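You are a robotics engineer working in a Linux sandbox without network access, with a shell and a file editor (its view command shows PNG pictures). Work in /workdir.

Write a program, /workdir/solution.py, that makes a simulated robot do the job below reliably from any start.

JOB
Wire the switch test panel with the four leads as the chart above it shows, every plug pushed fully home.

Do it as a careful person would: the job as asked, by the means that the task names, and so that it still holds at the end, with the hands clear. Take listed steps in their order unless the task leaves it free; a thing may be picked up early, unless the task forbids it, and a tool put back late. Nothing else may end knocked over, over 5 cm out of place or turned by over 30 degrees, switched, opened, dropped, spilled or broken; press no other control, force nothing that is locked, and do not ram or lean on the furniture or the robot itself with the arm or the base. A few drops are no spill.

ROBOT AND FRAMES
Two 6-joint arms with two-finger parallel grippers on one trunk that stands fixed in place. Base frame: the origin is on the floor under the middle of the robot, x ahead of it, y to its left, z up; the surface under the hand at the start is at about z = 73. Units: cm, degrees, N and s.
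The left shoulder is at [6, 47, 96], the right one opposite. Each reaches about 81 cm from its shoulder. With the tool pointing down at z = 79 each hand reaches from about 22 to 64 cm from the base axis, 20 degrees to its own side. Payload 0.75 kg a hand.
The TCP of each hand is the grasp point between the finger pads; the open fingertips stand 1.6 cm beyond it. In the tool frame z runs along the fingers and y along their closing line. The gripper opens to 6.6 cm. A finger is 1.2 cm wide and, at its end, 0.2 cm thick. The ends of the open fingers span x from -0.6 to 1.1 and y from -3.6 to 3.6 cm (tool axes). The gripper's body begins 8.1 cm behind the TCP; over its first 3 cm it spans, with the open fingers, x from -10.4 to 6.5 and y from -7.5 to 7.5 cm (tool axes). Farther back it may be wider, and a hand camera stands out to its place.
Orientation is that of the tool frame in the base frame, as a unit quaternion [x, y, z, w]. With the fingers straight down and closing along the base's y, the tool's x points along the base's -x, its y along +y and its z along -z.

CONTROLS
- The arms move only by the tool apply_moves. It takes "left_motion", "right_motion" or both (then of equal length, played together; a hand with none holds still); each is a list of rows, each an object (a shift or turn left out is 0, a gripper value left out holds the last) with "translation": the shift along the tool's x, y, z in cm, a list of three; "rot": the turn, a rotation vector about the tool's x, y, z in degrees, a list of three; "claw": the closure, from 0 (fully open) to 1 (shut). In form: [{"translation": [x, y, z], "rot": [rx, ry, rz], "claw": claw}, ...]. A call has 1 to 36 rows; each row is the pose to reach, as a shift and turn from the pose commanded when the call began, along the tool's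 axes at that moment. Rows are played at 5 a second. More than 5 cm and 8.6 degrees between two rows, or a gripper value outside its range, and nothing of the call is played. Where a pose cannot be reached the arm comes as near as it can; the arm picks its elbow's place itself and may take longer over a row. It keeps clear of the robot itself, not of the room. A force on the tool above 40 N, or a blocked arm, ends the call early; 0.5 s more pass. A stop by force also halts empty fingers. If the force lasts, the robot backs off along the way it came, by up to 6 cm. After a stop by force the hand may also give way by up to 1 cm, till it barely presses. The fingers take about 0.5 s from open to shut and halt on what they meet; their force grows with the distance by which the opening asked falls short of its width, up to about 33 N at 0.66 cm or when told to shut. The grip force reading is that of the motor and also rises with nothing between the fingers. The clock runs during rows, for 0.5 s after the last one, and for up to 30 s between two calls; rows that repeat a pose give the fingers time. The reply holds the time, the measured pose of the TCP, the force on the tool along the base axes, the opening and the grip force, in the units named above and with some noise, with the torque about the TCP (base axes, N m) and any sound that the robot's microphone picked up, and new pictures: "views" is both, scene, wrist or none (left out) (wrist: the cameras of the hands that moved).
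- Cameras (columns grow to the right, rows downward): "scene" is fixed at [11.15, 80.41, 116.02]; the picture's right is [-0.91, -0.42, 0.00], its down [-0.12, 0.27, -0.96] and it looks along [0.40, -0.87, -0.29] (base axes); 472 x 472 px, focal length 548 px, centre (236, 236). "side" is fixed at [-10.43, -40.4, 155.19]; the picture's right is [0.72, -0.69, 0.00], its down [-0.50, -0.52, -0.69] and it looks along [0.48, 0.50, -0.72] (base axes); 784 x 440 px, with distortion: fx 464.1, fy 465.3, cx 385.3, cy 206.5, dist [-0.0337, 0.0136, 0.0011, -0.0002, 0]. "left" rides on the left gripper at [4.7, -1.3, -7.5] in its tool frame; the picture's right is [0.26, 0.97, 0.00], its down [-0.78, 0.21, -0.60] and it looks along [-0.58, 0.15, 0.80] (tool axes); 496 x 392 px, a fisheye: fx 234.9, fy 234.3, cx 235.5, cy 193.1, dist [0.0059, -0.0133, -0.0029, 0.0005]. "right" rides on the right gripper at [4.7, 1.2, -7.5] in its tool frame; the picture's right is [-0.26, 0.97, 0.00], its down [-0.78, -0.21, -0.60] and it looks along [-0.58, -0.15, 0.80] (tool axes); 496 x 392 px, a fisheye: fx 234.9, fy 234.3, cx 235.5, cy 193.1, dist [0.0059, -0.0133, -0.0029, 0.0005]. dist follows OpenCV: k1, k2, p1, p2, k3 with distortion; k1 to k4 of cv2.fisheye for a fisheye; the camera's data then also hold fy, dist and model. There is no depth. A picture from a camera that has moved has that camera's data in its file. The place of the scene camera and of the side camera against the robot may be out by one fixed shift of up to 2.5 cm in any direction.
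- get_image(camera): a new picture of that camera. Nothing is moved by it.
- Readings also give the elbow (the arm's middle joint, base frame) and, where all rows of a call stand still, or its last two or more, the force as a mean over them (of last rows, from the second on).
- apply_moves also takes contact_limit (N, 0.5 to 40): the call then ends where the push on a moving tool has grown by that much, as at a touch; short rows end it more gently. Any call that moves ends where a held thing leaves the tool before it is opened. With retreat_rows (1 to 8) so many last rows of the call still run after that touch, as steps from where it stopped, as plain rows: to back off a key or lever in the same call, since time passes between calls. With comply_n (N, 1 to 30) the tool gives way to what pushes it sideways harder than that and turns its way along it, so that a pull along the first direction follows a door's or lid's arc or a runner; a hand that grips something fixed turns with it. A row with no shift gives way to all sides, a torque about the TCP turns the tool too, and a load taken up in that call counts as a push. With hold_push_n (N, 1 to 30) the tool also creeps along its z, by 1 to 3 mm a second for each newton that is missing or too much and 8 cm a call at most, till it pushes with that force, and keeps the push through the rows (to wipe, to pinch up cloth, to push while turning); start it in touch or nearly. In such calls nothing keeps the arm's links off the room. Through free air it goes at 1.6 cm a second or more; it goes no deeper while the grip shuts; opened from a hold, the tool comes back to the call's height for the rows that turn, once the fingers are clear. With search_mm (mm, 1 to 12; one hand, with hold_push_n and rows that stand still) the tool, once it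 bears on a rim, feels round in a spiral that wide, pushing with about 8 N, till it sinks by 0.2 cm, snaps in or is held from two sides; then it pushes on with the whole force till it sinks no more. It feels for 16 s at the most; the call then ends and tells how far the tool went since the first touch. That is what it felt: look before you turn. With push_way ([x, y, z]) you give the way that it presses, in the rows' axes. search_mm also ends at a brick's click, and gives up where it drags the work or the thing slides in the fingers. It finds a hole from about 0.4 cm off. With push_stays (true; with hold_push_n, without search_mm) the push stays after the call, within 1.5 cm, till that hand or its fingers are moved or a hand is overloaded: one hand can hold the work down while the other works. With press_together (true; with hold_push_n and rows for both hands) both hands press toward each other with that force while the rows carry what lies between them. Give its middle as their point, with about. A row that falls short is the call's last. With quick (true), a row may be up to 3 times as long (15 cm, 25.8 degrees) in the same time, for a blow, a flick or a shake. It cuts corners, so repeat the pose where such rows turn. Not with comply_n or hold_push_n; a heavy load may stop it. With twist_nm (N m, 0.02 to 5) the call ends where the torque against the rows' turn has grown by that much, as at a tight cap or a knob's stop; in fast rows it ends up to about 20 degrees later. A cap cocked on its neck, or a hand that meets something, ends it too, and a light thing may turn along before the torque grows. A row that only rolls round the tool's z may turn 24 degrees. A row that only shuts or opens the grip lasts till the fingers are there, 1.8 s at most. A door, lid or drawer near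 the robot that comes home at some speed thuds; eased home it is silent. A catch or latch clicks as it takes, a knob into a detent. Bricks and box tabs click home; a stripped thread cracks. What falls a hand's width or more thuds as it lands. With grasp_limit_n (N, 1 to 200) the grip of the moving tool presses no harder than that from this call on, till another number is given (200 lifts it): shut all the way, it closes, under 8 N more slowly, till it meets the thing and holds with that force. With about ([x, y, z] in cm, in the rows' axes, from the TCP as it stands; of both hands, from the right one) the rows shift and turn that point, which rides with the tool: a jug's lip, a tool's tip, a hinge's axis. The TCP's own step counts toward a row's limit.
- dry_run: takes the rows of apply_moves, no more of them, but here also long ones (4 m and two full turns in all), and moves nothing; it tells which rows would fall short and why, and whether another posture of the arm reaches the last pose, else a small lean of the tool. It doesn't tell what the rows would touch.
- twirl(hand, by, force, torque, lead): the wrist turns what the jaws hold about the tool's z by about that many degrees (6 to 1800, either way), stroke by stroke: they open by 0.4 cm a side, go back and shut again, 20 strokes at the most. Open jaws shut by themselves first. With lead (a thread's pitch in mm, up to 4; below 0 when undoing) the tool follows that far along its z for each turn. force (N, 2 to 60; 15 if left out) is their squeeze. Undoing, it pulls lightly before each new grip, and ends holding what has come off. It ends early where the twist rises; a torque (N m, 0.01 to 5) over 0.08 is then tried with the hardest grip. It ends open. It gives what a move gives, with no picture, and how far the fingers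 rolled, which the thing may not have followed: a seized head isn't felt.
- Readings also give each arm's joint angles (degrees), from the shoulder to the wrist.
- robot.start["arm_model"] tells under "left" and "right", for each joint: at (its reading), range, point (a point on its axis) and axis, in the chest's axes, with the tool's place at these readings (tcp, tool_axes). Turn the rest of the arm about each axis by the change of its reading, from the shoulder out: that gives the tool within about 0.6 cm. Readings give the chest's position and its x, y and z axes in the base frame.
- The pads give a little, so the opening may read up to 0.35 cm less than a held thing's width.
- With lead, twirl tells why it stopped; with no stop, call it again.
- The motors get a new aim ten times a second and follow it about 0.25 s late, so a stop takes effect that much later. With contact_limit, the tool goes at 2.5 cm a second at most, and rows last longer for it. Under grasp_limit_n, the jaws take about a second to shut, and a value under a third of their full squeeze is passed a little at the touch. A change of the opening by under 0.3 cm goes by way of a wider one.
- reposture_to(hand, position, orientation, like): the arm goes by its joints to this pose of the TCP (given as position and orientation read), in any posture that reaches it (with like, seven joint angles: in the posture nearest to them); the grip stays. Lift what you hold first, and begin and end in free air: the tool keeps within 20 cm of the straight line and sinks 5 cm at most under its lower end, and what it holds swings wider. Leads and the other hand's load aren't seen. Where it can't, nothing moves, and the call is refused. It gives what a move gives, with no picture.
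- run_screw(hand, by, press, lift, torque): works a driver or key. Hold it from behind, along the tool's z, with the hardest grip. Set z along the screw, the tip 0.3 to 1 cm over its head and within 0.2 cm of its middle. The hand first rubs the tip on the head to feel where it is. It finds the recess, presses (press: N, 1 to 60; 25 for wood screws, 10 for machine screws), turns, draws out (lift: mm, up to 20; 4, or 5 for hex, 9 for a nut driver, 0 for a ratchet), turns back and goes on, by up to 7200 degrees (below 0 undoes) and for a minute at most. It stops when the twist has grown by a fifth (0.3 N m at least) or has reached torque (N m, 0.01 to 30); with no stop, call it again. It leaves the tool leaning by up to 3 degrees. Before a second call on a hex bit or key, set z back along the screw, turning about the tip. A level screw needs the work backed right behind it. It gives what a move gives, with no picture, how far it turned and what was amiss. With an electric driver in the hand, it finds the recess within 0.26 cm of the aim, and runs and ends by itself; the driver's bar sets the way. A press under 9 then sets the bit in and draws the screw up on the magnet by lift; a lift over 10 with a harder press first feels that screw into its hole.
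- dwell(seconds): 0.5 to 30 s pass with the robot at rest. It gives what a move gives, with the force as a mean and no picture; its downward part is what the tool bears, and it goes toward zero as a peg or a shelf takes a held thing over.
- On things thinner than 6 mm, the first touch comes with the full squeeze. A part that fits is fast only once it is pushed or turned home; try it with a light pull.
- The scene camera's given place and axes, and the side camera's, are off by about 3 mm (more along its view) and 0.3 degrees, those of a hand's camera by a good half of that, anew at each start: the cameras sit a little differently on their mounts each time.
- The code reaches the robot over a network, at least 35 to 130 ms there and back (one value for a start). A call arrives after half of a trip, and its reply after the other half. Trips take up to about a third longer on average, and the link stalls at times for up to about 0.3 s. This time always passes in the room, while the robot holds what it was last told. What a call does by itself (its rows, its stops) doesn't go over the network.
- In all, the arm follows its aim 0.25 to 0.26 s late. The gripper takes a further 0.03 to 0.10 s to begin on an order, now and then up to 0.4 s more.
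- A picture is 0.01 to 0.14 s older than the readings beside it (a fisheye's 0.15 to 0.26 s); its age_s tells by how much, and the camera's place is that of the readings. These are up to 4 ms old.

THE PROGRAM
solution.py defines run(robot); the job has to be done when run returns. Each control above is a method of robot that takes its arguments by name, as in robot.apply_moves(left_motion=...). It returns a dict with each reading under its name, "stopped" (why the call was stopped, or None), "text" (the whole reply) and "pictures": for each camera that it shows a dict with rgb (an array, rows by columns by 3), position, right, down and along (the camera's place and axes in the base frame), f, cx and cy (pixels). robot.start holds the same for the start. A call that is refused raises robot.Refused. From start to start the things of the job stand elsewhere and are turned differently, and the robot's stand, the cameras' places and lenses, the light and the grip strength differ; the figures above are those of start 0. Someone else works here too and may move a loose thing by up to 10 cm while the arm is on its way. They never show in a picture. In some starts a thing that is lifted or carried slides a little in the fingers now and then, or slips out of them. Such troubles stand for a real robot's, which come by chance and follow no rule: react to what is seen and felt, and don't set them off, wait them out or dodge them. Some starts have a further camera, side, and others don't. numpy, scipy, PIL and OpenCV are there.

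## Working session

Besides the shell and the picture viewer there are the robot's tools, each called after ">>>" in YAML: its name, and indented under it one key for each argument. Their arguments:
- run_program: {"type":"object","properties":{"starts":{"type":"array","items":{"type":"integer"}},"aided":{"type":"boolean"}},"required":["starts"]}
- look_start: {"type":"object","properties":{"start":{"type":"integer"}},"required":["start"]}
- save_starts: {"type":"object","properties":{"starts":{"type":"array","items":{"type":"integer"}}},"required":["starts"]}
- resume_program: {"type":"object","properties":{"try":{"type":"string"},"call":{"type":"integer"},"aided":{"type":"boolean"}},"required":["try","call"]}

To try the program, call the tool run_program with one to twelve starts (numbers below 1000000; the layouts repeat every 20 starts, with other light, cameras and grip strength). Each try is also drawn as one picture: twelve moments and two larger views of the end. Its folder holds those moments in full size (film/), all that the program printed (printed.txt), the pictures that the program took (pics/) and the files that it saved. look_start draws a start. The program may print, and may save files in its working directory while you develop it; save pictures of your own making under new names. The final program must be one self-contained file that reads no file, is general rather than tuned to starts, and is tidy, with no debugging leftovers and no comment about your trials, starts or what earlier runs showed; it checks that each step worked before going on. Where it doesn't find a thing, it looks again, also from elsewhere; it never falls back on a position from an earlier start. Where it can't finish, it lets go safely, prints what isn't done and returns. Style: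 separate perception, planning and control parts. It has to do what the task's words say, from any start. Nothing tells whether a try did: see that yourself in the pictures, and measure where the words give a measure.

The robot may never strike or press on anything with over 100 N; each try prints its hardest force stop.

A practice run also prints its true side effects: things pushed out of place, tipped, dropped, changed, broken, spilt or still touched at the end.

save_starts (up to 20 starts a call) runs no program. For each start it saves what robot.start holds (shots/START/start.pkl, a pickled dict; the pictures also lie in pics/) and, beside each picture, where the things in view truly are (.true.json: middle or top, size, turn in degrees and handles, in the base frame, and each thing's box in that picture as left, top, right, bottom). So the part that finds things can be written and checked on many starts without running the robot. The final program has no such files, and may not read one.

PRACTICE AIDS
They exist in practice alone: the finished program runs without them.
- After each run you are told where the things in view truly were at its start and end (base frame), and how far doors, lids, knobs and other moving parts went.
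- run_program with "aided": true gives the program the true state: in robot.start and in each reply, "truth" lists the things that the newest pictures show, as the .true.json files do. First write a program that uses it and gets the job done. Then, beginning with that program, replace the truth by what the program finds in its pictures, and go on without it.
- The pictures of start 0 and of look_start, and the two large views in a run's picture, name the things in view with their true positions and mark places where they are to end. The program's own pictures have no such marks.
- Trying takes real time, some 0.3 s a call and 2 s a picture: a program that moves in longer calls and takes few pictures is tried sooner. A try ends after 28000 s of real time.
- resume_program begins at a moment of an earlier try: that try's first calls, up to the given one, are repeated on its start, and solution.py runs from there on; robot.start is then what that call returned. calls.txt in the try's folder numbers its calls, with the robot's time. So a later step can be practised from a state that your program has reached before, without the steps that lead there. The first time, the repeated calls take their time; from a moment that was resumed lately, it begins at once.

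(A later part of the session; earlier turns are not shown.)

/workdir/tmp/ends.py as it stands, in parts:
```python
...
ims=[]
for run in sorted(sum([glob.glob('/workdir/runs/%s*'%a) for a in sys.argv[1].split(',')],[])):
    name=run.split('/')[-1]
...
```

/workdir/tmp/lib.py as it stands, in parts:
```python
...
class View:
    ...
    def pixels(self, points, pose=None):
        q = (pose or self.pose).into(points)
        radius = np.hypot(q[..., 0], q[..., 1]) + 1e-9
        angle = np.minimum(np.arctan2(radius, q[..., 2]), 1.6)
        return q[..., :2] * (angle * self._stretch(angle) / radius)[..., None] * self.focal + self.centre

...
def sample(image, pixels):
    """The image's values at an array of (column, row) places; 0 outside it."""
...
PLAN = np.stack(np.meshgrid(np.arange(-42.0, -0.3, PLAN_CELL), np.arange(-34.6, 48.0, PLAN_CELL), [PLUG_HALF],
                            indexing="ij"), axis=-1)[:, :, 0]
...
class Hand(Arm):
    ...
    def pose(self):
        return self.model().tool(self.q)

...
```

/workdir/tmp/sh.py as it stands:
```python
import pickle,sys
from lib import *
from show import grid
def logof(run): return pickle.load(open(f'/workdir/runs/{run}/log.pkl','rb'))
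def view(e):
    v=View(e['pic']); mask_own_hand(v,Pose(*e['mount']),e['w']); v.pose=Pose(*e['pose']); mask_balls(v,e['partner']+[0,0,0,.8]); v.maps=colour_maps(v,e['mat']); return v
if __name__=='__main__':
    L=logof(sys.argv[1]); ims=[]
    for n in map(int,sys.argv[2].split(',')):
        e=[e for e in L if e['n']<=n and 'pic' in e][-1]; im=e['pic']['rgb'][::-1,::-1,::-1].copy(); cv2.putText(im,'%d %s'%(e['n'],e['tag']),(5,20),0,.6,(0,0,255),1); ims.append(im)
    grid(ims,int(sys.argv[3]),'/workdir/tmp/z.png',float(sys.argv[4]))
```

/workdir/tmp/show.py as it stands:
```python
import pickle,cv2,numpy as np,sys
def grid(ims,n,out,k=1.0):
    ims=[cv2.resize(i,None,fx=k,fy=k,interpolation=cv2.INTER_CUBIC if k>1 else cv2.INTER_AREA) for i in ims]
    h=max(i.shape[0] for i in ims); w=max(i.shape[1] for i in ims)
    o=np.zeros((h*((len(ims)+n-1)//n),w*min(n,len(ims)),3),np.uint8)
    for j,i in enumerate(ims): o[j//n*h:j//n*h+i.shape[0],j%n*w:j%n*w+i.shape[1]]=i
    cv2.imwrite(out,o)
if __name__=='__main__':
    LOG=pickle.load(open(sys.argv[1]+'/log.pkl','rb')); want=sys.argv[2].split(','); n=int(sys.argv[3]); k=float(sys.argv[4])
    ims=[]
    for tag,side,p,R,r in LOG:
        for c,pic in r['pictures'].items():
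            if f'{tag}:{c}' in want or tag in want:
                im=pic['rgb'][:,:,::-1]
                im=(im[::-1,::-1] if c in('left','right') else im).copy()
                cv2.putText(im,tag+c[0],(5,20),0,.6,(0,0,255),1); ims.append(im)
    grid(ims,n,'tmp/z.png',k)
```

View /workdir/tmp/z.png

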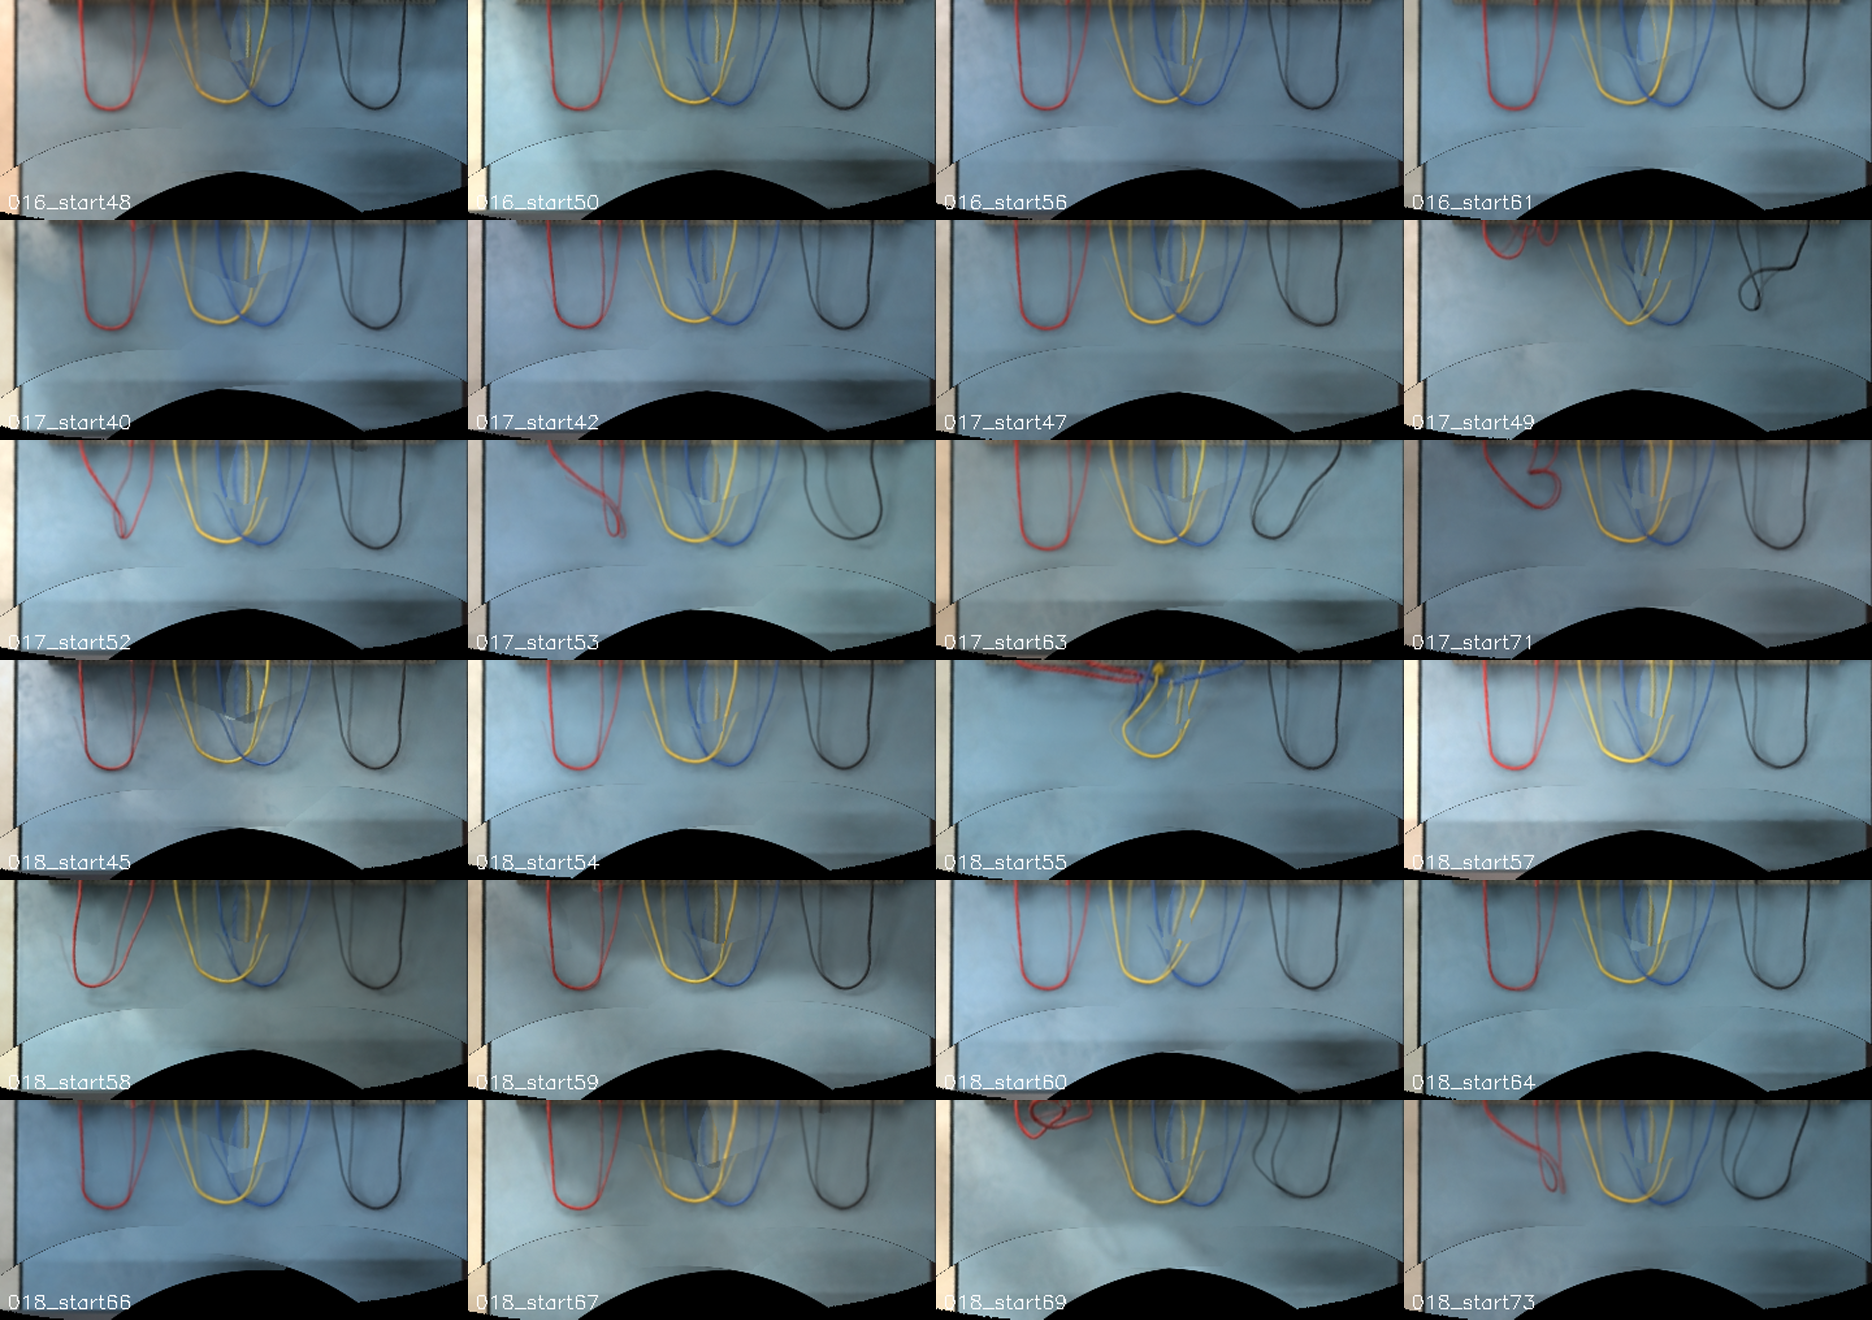

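```bash
cd /workdir/tmp && cat > seq.py <<'E'
import sys,glob
from sh import *
ims=[]; name=sys.argv[1]; L=logof(name)
a,b=map(int,sys.argv[2:4])
for e in [e for e in L if 'scene' in e and a<=e['n']<=b]:
    pics=[x for x in L if 'pic' in x and x['n']<=e['n']][-e['scene']['nviews']:]
    vs=[view(x) for x in pics]
    pts=PLAN[10:,:400]+[0,0,-0.2]
    tot=0;W=1e-9
    for v in vs:
        px=v.pixels(pts); w=sample(v.clear,px)/np.linalg.norm(pts-v.pose.p,axis=-1)**12*1e15
        tot=tot+w[...,None]*sample(v.image,px); W=W+w
    im=(tot/W[...,None]).clip(0,255).astype(np.uint8)[::-1,::-1,::-1].copy()
    cv2.putText(im,str(e['n']),(5,190),0,.5,(255,255,255),1); ims.append(im)
grid(ims,3,'z.png',1.55)
E
python seq.py 018_start55 0 370
```

```text
(no output)
```

View /workdir/tmp/z.png

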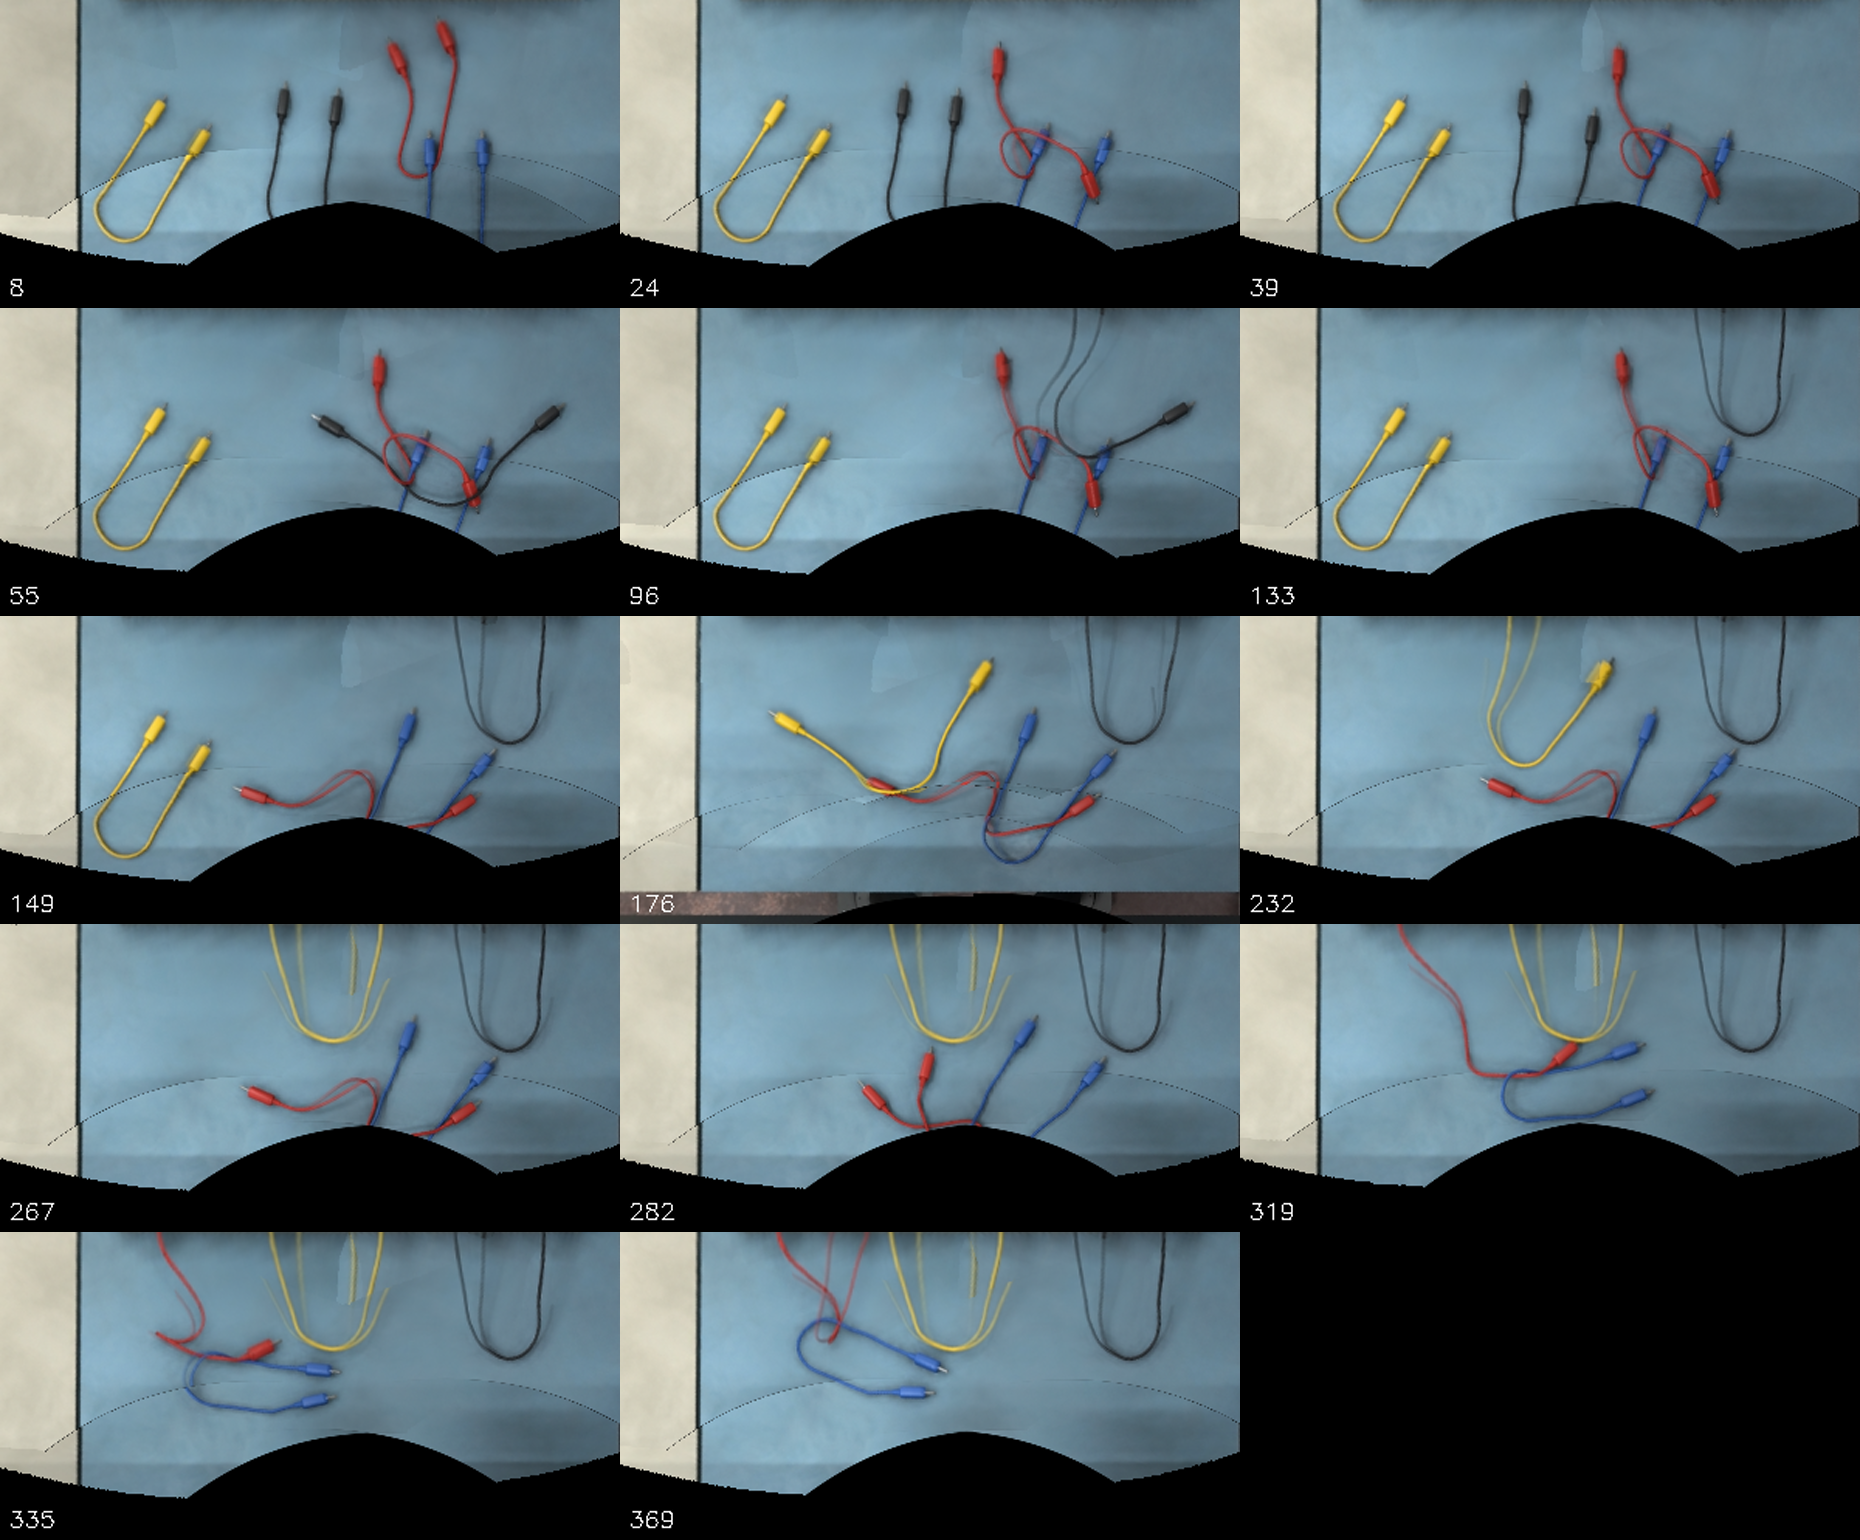

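```bash
cd /workdir/tmp && cat > firsts.py <<'E'
import sys,glob
from sh import *
ims=[]
runs=sorted(sum([glob.glob('/workdir/runs/%s*'%a) for a in sys.argv[1].split(',')],[]),key=lambda r:(int(r.split('start')[1])%20,r))
for run in runs:
    name=run.split('/')[-1]
    try:
        L=logof(name); e=[e for e in L if 'scene' in e][0]
        pics=[x for x in L if 'pic' in x and x['n']<=e['n']][-e['scene']['nviews']:]
        vs=[view(x) for x in pics]
    except Exception as ex: print(name,ex); continue
    pts=PLAN[10:,:400]+[0,0,-0.2]
    tot=0;W=1e-9
    for v in vs:
        px=v.pixels(pts); w=sample(v.clear,px)/np.linalg.norm(pts-v.pose.p,axis=-1)**12*1e15
        tot=tot+w[...,None]*sample(v.image,px); W=W+w
    im=(tot/W[...,None]).clip(0,255).astype(np.uint8)[::-1,::-1,::-1].copy()
    cv2.putText(im,name+' L%d'%(int(name.split('start')[1])%20),(5,190),0,.6,(255,255,255),1); ims.append(im)
grid(ims,5,'z.png',0.98)
E
python firsts.py 013,014,015,016,017,018
```

```text
015_start51 list index out of range
```

View /workdir/tmp/z.png

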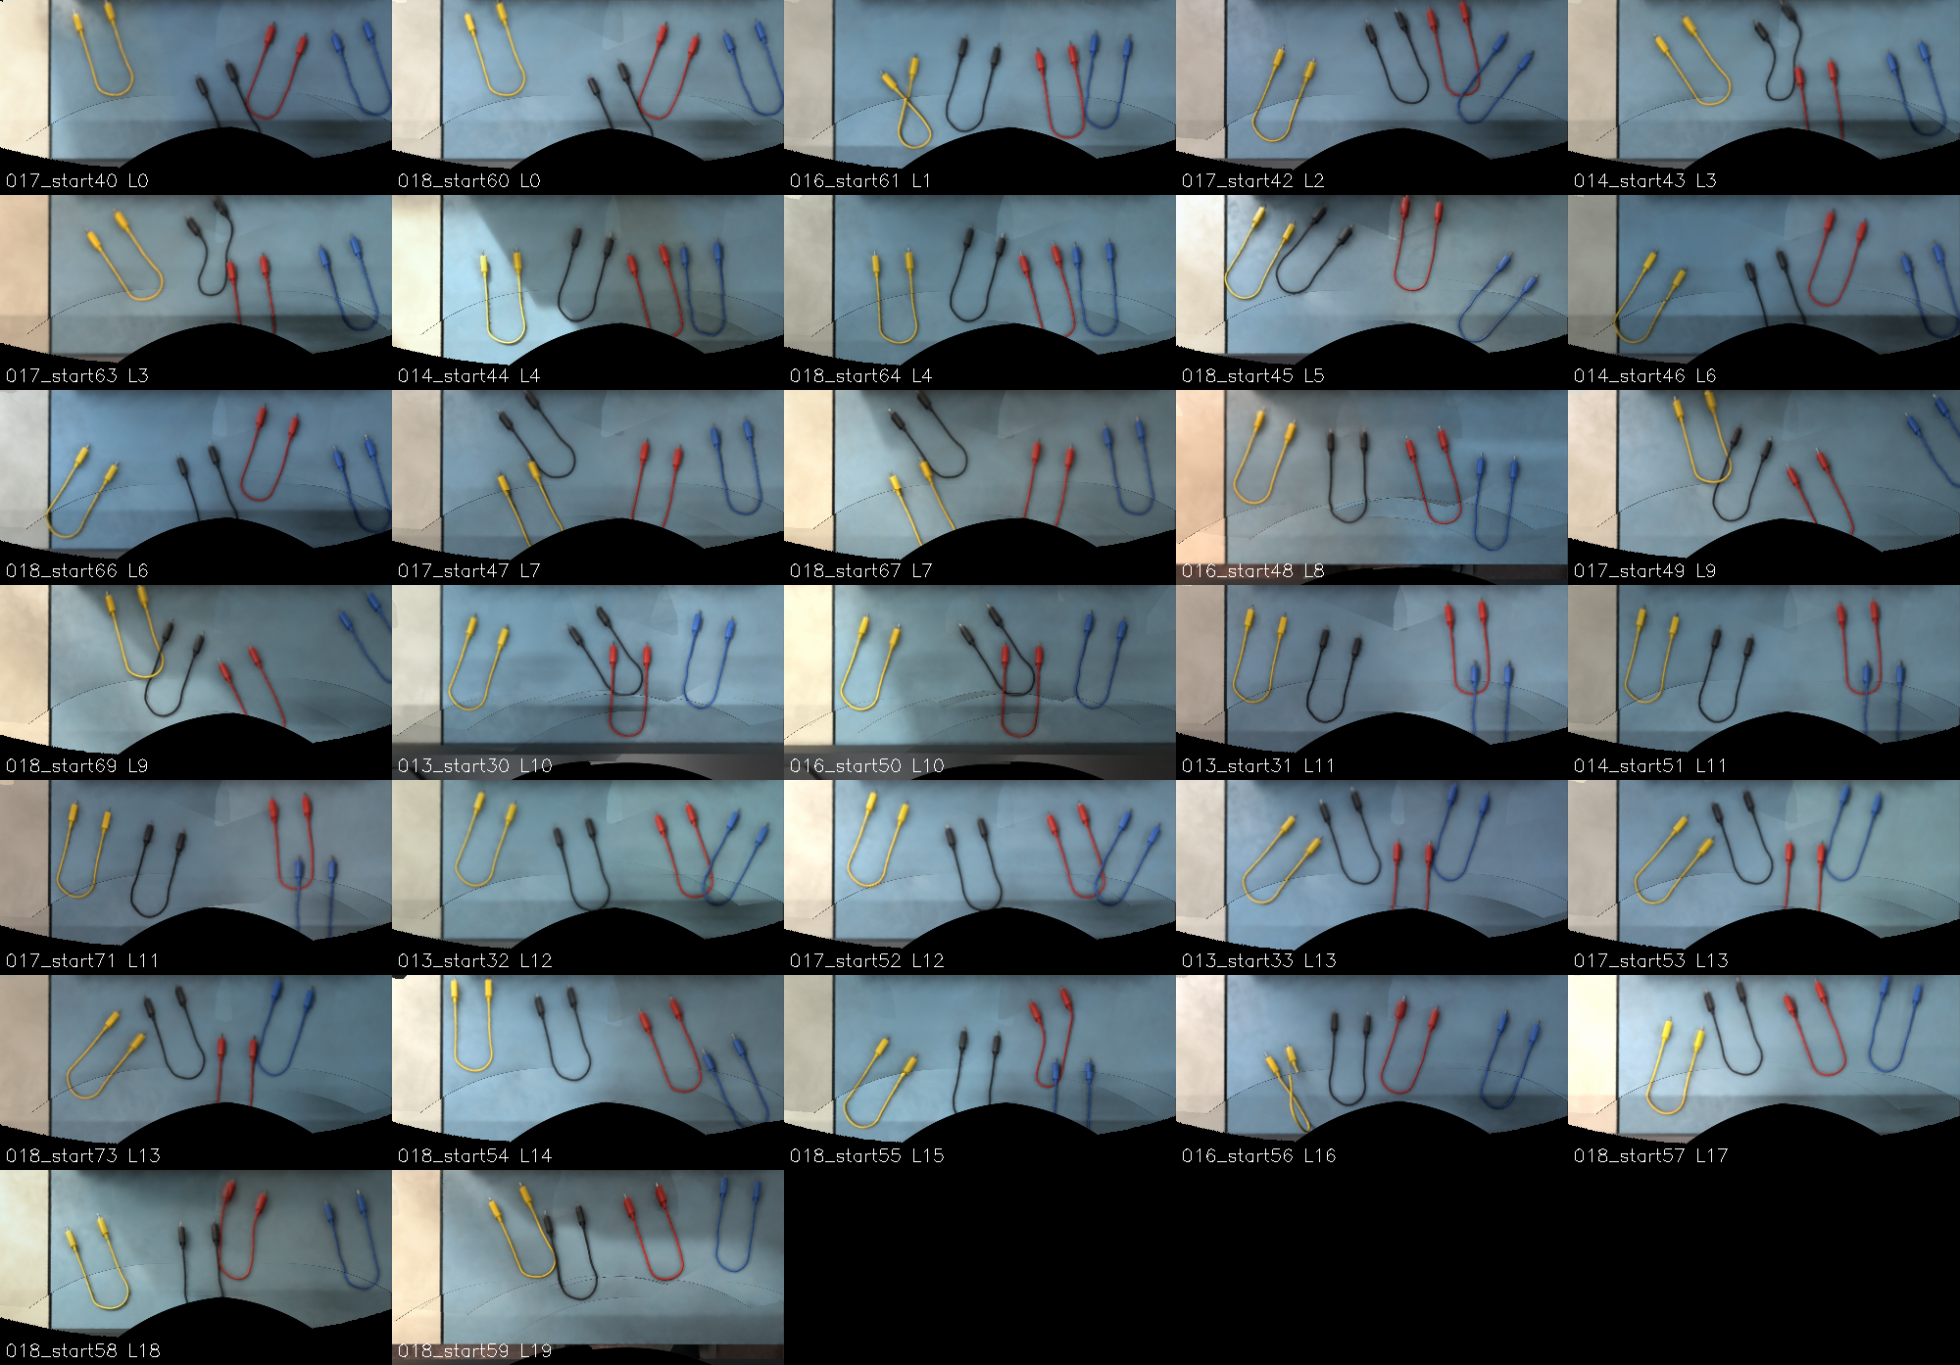

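```bash
cd /workdir && cat src/10_geometry.py | sed -n 1,151p
```

```text
"""Wire the two-way switch test panel as its chart shows.

Units are cm, degrees and N.  The parts, in order: geometry, perception, planning, control, the job.
"""
import contextlib
import copy
import itertools
from dataclasses import dataclass

import cv2
import numpy as np
from scipy import ndimage
from scipy.spatial import ConvexHull, cKDTree
from scipy.spatial.transform import Rotation

# ======================================================================================
# Geometry
# ======================================================================================

SIDES = ("left", "right")
UP = np.array([0.0, 0.0, 1.0])


def turn(axes, angles):
    return Rotation.from_euler(axes, angles, degrees=True).as_matrix()


def about_z(angle):
    c, s = np.cos(np.radians(angle)), np.sin(np.radians(angle))
    return np.array([[c, -s, 0.0], [s, c, 0.0], [0.0, 0.0, 1.0]])


def about_y(angle):
    c, s = np.cos(np.radians(angle)), np.sin(np.radians(angle))
    return np.array([[c, 0.0, s], [0.0, 1.0, 0.0], [-s, 0.0, c]])


def unit(v):
    return v / np.linalg.norm(v, axis=-1, keepdims=True)


def heading(yaw):
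    return np.stack([np.cos(np.radians(yaw)), np.sin(np.radians(yaw)), np.zeros_like(yaw)], axis=-1)


def yaw_of(v):
    return np.degrees(np.arctan2(np.asarray(v)[..., 1], np.asarray(v)[..., 0]))


def wrap(angle):
    return (angle + 180.0) % 360.0 - 180.0


def tool_axes(yaw, tilt, roll=0.0):
    """Fingers down, closing across the heading `yaw`, their tips swung forward by `tilt`."""
    return turn("ZXY", [yaw, roll, -tilt]) @ np.diag([-1.0, 1.0, -1.0])


class Pose:
    """A rigid placement: origin p, and axes as the columns of R."""

    def __init__(self, p=(0.0, 0.0, 0.0), R=None):
        self.p = np.array(p, float)
        self.R = np.eye(3) if R is None else np.array(R, float)

    def __matmul__(self, other):
        return Pose(self.p + self.R @ other.p, self.R @ other.R)

    def inverse(self):
        return Pose(-self.R.T @ self.p, self.R.T)

    def out(self, points):
        return np.asarray(points, float) @ self.R.T + self.p

    def into(self, points):
        return (np.asarray(points, float) - self.p) @ self.R

    def shifted(self, shift):
        return Pose(self.p + shift, self.R)

    def nudged(self, step):
        """Shifted by step[:3] and turned by the rotation vector step[3:], both in its own axes."""
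        return self @ Pose(step[:3], Rotation.from_rotvec(step[3:], degrees=True).as_matrix())

    def step_to(self, other):
        return np.r_[self.into(other.p), Rotation.from_matrix(self.R.T @ other.R).as_rotvec(degrees=True)]

    def toward(self, other, share):
        return self.nudged(self.step_to(other) * share)


class View:
    """One picture with its lens; `pose` places the camera, `reported` is where the robot says it is."""

    def __init__(self, picture):
        self.rgb = picture["rgb"]
        axes = np.column_stack([picture["right"], picture["down"], picture["along"]])
        self.reported = Pose(picture["position"], Rotation.from_matrix(axes).as_matrix())
        self.pose = self.reported
        self.focal = np.array([picture["f"], picture.get("fy", picture["f"])])
        self.centre = np.array([picture["cx"], picture["cy"]])
        self.lens = np.asarray(picture["dist"], float)
        self.image = self.rgb.astype(np.float32)
        self.tone = np.log(self.image.mean(axis=2) + 8.0)
        self.warmth = cv2.GaussianBlur(np.log((self.image[..., 0] + 8.0) / (self.image[..., 2] + 8.0)), (0, 0), 0.7)
        self.clear = np.ones(self.tone.shape, np.float32)
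        self.maps, self.plugs = {}, {}

    def _stretch(self, angle):
        return 1.0 + angle ** 2 * np.polyval(self.lens[::-1], angle ** 2)

    def pixels(self, points, pose=None):
        q = (pose or self.pose).into(points)
        radius = np.hypot(q[..., 0], q[..., 1]) + 1e-9
        angle = np.minimum(np.arctan2(radius, q[..., 2]), 1.6)
        return q[..., :2] * (angle * self._stretch(angle) / radius)[..., None] * self.focal + self.centre

    def rays(self, pixels):
        x = (np.asarray(pixels, float) - self.centre) / self.focal
        radius = np.linalg.norm(x, axis=-1) + 1e-9
        angle = radius
        for _ in range(4):
            angle = radius / self._stretch(angle)
        q = np.concatenate([x * (np.sin(angle) / radius)[..., None], np.cos(angle)[..., None]], axis=-1)
        return q @ self.pose.R.T

    def on_level(self, pixels, z):
        rays = self.rays(pixels)
        return self.pose.p + rays * ((z - self.pose.p[2]) / rays[..., 2])[..., None]


def sample(image, pixels):
    """The image's values at an array of (column, row) places; 0 outside it."""
    flat = np.asarray(pixels, np.float32).reshape(-1, 2)
    rows = len(flat) // 1024 + 1
    table = np.resize(flat, (rows * 1024, 2)).reshape(rows, 1024, 2)
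    values = cv2.remap(image, table, None, cv2.INTER_LINEAR, borderMode=cv2.BORDER_CONSTANT)
    return values.reshape((-1,) + image.shape[2:])[:len(flat)].reshape(np.shape(pixels)[:-1] + image.shape[2:])


def climb(score, start, steps, rounds=4, span=2):
    """Maximise score(rows of parameters) on grids that close in on the best place."""
    best, steps = np.array(start, float), np.array(steps, float)
    grid = np.array(list(itertools.product(range(-span, span + 1), repeat=len(best))), float)
    for _ in range(rounds):
        trials = best + grid * steps
        values = score(trials)
        best, steps = trials[np.argmax(values)], steps / 2.0
    return best, float(values.max())
```

```bash
cd /workdir && cat src/31_room.py; cat tmp/rp.py tmp/sim.py
```

```text
# ======================================================================================
# Planning: keeping clear of things
# ======================================================================================

# Boxes in the panel frame: the panel, two switches, the lamp, chart and wall, and the next workplace.
FIXTURES = np.array([[(0.0, -30.0, 0.0), (10.0, 30.0, 16.9)],
                     [(-2.2, 6.2, 9.0), (0.0, 13.8, 16.3)], [(-2.2, -13.8, 9.0), (0.0, -6.2, 16.3)],
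                     [(-2.6, -27.2, 10.3), (0.0, -22.8, 14.8)], [(8.0, -99.0, 0.0), (99.0, 99.0, 99.0)],
                     [(-99.0, 47.0, 0.0), (99.0, 99.0, 5.0)], [(-8.0, 45.0, 0.0), (99.0, 99.0, 30.0)]])
# The robot's own deck, in the base frame.
DECK = np.array([[(-99.0, -99.0, 0.0), (17.5, 99.0, 83.5)]])
PLUG_BALLS = np.array([(1.0, 0.0, 0.0, 0.35), (-0.5, 0.0, 0.0, 0.75), (-1.25, 0.0, 0.0, 0.75), (-2.0, 0.0, 0.0, 0.75),
                       (-2.7, 0.0, 0.0, 0.75), (-3.7, 0.0, 0.0, 0.5)])
CABLE_SPAN, CARRYING_HEIGHT = 25.0, 20.0


def hand_balls(opening):
    """Balls (x, y, z, radius) in the tool frame that cover the hand."""
    finger = np.array([(-0.1, 0.15, 1.4, 0.25), (0.65, 0.15, 1.4, 0.25), (0.25, 0.2, 0.5, 0.7), (0.25, 0.6, -1.0, 1.2),
                       (0.25, 1.2, -2.8, 1.6), (-0.6, 1.8, -4.7, 1.7), (1.1, 1.8, -4.7, 1.7)]) + [0.0, opening / 2.0, 0.0, 0.0]
    half = np.vstack([finger, [(0.0, 3.0, -8.7, 2.1), (0.0, 6.0, -8.7, 2.1), (5.0, 1.3, -8.2, 1.7),
                               (-9.4, 1.3, -11.3, 1.8), (-7.2, 1.3, -12.4, 1.8)]])
    body = [(0.0, 0.0, -8.7, 2.1), (-0.8, 0.0, -12.0, 3.6), (-0.5, 0.0, -16.0, 4.0), (0.0, 0.0, -20.0, 4.0)]
    return np.vstack([half, half * [1.0, -1.0, 1.0, 1.0], body])


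def placed_balls(pose, balls):
    return np.column_stack([pose.out(balls[:, :3]), balls[:, 3]])


def arm_balls(model, q, balls):
    """The balls that ride with the tool, and some along the forearm, at a posture."""
    elbow, wrist, tool = model.links(q)
    forearm = wrist + np.linspace(0.2, 1.0, 5)[:, None] * (elbow - wrist)
    return np.vstack([placed_balls(tool, balls), np.column_stack([forearm, np.full(len(forearm), 4.0)])])


def box_distance(points, boxes):
    beyond = np.maximum(boxes[:, 0] - points[..., None, :], points[..., None, :] - boxes[:, 1])
    return (np.linalg.norm(np.maximum(beyond, 0.0), axis=-1) + np.minimum(beyond.max(axis=-1), 0.0)).min(axis=-1)


class Router:
    """Finds ways for one arm that keep clear of the fixtures and of the balls `others`.

    With a plug in the hand (`hold`: its pose in the tool frame) they also keep it upright and, if its
    lead is tied to `anchor`, within the cable's span of that.
    """

    def __init__(self, model, others, opening, hold=None, anchor=None):
        self.model, self.others, self.hold, self.anchor = model, others, hold, anchor
        self.balls = hand_balls(opening)
        if hold is not None:
            self.balls = np.vstack([self.balls, placed_balls(hold, PLUG_BALLS)])

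    def clearance(self, path):
        """For each posture, the room to the nearest thing and to the bench."""
        balls = np.array([arm_balls(self.model, q, self.balls) for q in path])
        points = balls[..., :3]
        room = np.minimum(box_distance(points, FIXTURES), box_distance(self.model.base.into(points), DECK))
        apart = np.linalg.norm(points[..., None, :] - self.others[:, :3], axis=-1) - self.others[:, 3]
        room = np.minimum(room, apart.min(axis=-1, initial=np.inf))
        return (room - balls[..., 3]).min(axis=1), (points[..., 2] - balls[..., 3]).min(axis=1)

    def postures(self, tool, slack=JOINT_MARGIN):
        return [q for q in self.model.postures(tool) if self.model.slack(q) > slack]

    def can_stand(self, tool):
        """The postures for a tool pose that leave room all round."""
        return [q for q in self.postures(tool, JOINT_MARGIN + 3.0) if self.clearance([q])[0][0] > 0.7]

    def close_way(self, q, tool, margin=0.25):
        """The straight way to a pose near the work, or None."""
        path = self.model.line(q, tool)
        if path is None:
            return None
        room = self.clearance([q] + path)[0]
        return path if room[1:].min() > min(margin, room[0] - 0.1) else None

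    def _safe(self, path):
        room, height = self.clearance(path)
        if room.min() < min(2.0, room[0] - 0.2, room[-1] - 0.2) or height.min() < min(4.0, height[0] - 0.2, height[-1] - 0.2):
            return False
        if self.hold is None:
            return True
        plugs = [self.model.tool(q) @ self.hold for q in path]
        if min(plug.R[2, 2] for plug in plugs) < min(0.6, plugs[0].R[2, 2] - 0.1, plugs[-1].R[2, 2] - 0.1):
            return False
        spans = [0.0 if self.anchor is None else np.linalg.norm(plug.out(CABLE_ROOT) - self.anchor) for plug in plugs]
        return max(spans) < max(CABLE_SPAN, spans[0] + 0.5)

    def _leg(self, a, b):
        line = self.model.line(a, self.model.tool(b))
        smooth = line is not None and np.abs(line[-1] - b).max() < 1.0 and np.abs(np.diff([a] + line, axis=0)).max() < 9.0
        if smooth and self._safe([a] + line):
            return line
        swing = self.model.swing(a, b)
        return swing if swing is not None and min(map(self.model.slack, swing)) > 0.5 and self._safe([a] + swing) else None

    def _clearings(self, q):
        """Postures above and behind q, where the hand has more room."""
        tool = self.model.tool(q)
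        lines = (self.model.line(q, tool.shifted(shift)) for shift in ([0, 0, 4], [-4, 0, 3], [-8, 0, 8], [-14, 0, 14]))
        return [line[-1] for line in lines if line is not None]

    def _length(self, chain):
        return sum(np.linalg.norm((b - a) * [1.0, 1.0, 1.0, 0.3, 0.3, 0.3]) + 3.0 for a, b in zip(chain, chain[1:]))

    def far_way(self, q, goals):
        """The shortest safe way from q to one of the postures `goals`, or None."""
        if len(goals) == 1 and (direct := self._leg(q, goals[0])) is not None:
            return direct
        firsts = [[q]] + [[q, via] for via in self._clearings(q)]
        lasts = [last for goal in goals for last in [[goal]] + [[via, goal] for via in self._clearings(goal)]]
        legs = {}
        for chain in sorted((first + last for first in firsts for last in lasts), key=self._length):
            path = []
            for a, b in zip(chain, chain[1:]):
                key = (id(a), id(b))
                if key not in legs:
                    legs[key] = self._leg(a, b)
                if legs[key] is None:
                    break
                path += legs[key]
            else:
                return path
        return None

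    def _aloft(self, q, height, tether):
        """The posture with the held plug raised from q to `height`, or as far as a cable from `tether` lets it."""
        tool = self.model.tool(q)
        root = (tool @ self.hold).out(CABLE_ROOT)
        back = min(-6.0 - (tool @ self.hold).out(PIN_TIP)[0], 0.0)
        span = np.linalg.norm((root + [back, 0.0, 0.0] - tether)[:2])
        rise = min(height, tether[2] + np.sqrt(max((CABLE_SPAN - 1.0) ** 2 - span ** 2, 0.0))) - root[2]
        line = self.model.line(q, tool.shifted([back, 0.0, rise])) if rise > 2.0 else [q]
        return line and line[-1]

    def lofty_way(self, q, goal, tether):
        """A way for the held plug that lifts its cable over what lies between: up, across and down."""
        travel = np.linalg.norm((self.model.tool(goal).p - self.model.tool(q).p)[:2])
        for share in (1.0, 0.75, 0.5):
            vias = [self._aloft(end, share * min(6.0 + 0.7 * travel, CARRYING_HEIGHT), tether) for end in (q, goal)]
            if all(via is not None for via in vias):
                legs = [self._leg(a, b) for a, b in zip([q] + vias, vias + [goal])]
                if all(legs):
                    return sum(legs, [])
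        return self.far_way(q, [goal])


from sh import *
import time
np.set_printoptions(precision=2,suppress=True,linewidth=200)
def restore(run,n,L=None):
    L=L or logof(run); e=[e for e in L[:n] if 'scene' in e][-1]; s=e['scene']
    sc=Scene(); sc.wiring=s['wiring']; sc.filled=set(s['filled']); sc.served=set(s['filled'])
    sc.loose={c:[Sighting(Pose(p,R),cov,score) for p,R,cov,score in ps] for c,ps in s['loose'].items()}
    sc.views=[view(x) for x in [x for x in L[:e['n']] if 'pic' in x][-s['nviews']:]]
    st=pickle.load(open('/workdir/shots/0/start.pkl','rb'))
    models={side:Kinematics(st['arm_model'][side],np.array(st['chest position'])).placed(Pose(m[0],m[1]),m[2],Pose(m[3],m[4])) for side,m in s['models'].items()}
    return sc,models
def desc(m):
    if m is None: return 'none'
    z=m.grip.tool.R[:,2]
    return ' '.join(map(str,(m.colour,m.plug.middle[:2],round(m.plug.yaw),m.grip.side,'tilt',round(np.degrees(np.arctan2(z[0],-z[2]))),'rev' if m.grip.tool.R[1,1]<0 else '','open',m.grip.opening,'FOULED'*int(m.grip.fouled),'CABLE'*m.grip.by_cable,'cost %.1f'%m.cost,'->',m.socket if m.spot is None else (m.spot.out(PLUG_MIDDLE)[:2],round(yaw_of(m.spot.R[:,0]))))))
if __name__=='__main__':
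    for a in sys.argv[1:]:
        run,n=a.split(':'); sc,models=restore(run,int(n)); P=Planner(models,sc,[])
        print(a,sorted(sc.filled))
        for c,ps in sc.loose.items():
            for p in ps:
                gs=P.grips(c,p,CARRYING_GRIPS)
                print('  ',c,p.middle,round(p.yaw),[(g.side[0],round(np.degrees(np.arctan2(g.tool.R[0,2],-g.tool.R[2,2]))),'rev'*int(g.tool.R[1,1]<0),g.opening,'F'*int(g.fouled)) for g in gs],'spots',np.isfinite(P.spot_costs(c,p)).sum())
        t=time.time(); print('  ',desc(P.next_move()),round(time.time()-t,1))
import lib
from rp import *
LAY=pickle.load(open('layouts.pkl','rb'))
COL={'red':(40,40,220),'yellow':(0,200,230),'blue':(220,90,30),'black':(0,0,0)}
S=3.4
def px(x,y): return (int((47-y)*S),int((3-x)*S))
def dense(p): return np.vstack([a+np.linspace(0,1,12)[:,None]*(b-a) for a,b in zip(p,p[1:])])
def draw(sc,P,text):
    im=np.full((int(43*S),int(85*S),3),225,np.uint8)
    cv2.rectangle(im,px(3,30),px(0,-30),(150,150,150),-1); cv2.line(im,px(17.5-P[0],47),px(17.5-P[0],-40),(90,90,90),1)
    for c in COLOURS:
        cv2.polylines(im,[np.array([px(*p) for p in sc.cables([c])])],False,COL[c],1)
        for e in sc.ends(c): cv2.line(im,px(*e.p[:2]),px(*e.out([-3.6,0,0])[:2]),COL[c],4)
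    cv2.putText(im,text,(3,im.shape[0]-4),0,.38,(0,0,0),1); return im
def fake_plan(sc):
    out={}
    for c in COLOURS:
        im=np.zeros(PLAN.shape[:2],np.float32); cv2.polylines(im,[((sc.cables([c])-PLAN[0,0,:2])[:,::-1]/PLAN_CELL).astype(int)],False,1.0,2)
        for e in sc.ends(c): cv2.polylines(im,[((e.out([(0,0,0),(-3.6,0,0)])-PLAN[0,0])[:,1::-1]/PLAN_CELL).astype(int)],False,1.0,6)
        out[c]=im
    return out
def simulate(k,sc=None,models=None):
    P,T=LAY[k%20]; st=pickle.load(open('/workdir/shots/0/start.pkl','rb'))
    if sc is None:
        models={side:Kinematics(st['arm_model'][side],np.array(st['chest position'])).placed(Pose([P[0],P[1],73]).inverse(),np.zeros(6),Pose()) for side in SIDES}
        sc=Scene(); sc.wiring=dict(red=[0,1],yellow=[2,4],blue=[3,5],black=[6,7])
        for c in COLOURS:
            sc.loose[c]=[Sighting(lying_plug(np.r_[np.array(t['centre'][:2])-P[:2],PLUG_HALF]-0.2*heading(t['yaw']+90.0),t['yaw']+90.0),np.eye(6),1) for t in T if t['name']==c+' plug']
    lib.plan_maps=lambda views: fake_plan(sc)
    Reach.fouled=lambda self,colour,tool,opening: gaps_to(tool.out([0.3,0,0.8]),dense(sc.cables([c for c in COLOURS if c!=colour])))<0.25*opening
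    hist=[]; ims=[draw(sc,P,'%d P=%d,%d'%(k,*P[:2]))]; t0=time.time()
    while len(sc.filled)<8 and len(hist)<24:
        m=Planner(models,sc,hist).next_move()
        if m is None: print(k,'DEAD END'); break
        m.worked=True; hist.append(m)
        other=sc.ends(m.colour,without=m.plug)[0]
        mates=[p for p in sc.loose[m.colour] if p is not m.plug]
        new=Pose(SOCKETS[m.socket]) if m.spot is None else m.spot
        sc.loose[m.colour]=[] if m.spot is None else [Sighting(new,np.eye(6),1)]
        if m.spot is None: sc.filled.add(m.socket)
        before=Lay.between(m.plug.pose,other); after=before.moved(new.out([PLUG_MIDDLE]),yaw_of([new.R[:,0]]),not mates)
        m.flags='T'*int(before.twists(after)[0]); drag=np.linalg.norm(after.mate_middle-before.mate_middle)
        if drag>1: m.flags+='d%d'%drag
        if mates and any(sc.in_loop(c,after.mate_middle)[0] for c in COLOURS if not sc.free_sockets(c)): m.flags+='L'
        if m.spot is not None and gaps_to(after.cable()[0],sc.cables([c for c in COLOURS if c!=m.colour and sc.free_sockets(c)])).min()<1.5: m.flags+='X'
        for p in mates: sc.loose[m.colour].append(Sighting(lying_plug(after.mate_middle[0],after.mate_yaw[0]),np.eye(6),1))
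        ims.append(draw(sc,P,'%s %s %.1f %s'%(m.colour,m.grip.side,m.cost,'F'*int(m.grip.fouled)+'C'*m.grip.by_cable)))
    print(k,len(hist),'moves %.0fs'%(time.time()-t0),' '.join(m.colour[::2][:3]+m.grip.side[0].upper()+('F'*int(m.grip.fouled))+('C'*m.grip.by_cable)+('>%d'%m.socket if m.spot is None else '(%d,%d,%d)'%(*m.spot.out(PLUG_MIDDLE)[:2].round(),round(yaw_of(m.spot.R[:,0]))))+':%.0f'%m.cost+m.flags for m in hist),flush=True)
    return ims
if __name__=='__main__':
    for k in map(int,sys.argv[1].split(',')): grid(simulate(k),5,'sim%d.png'%k,1.0)
```

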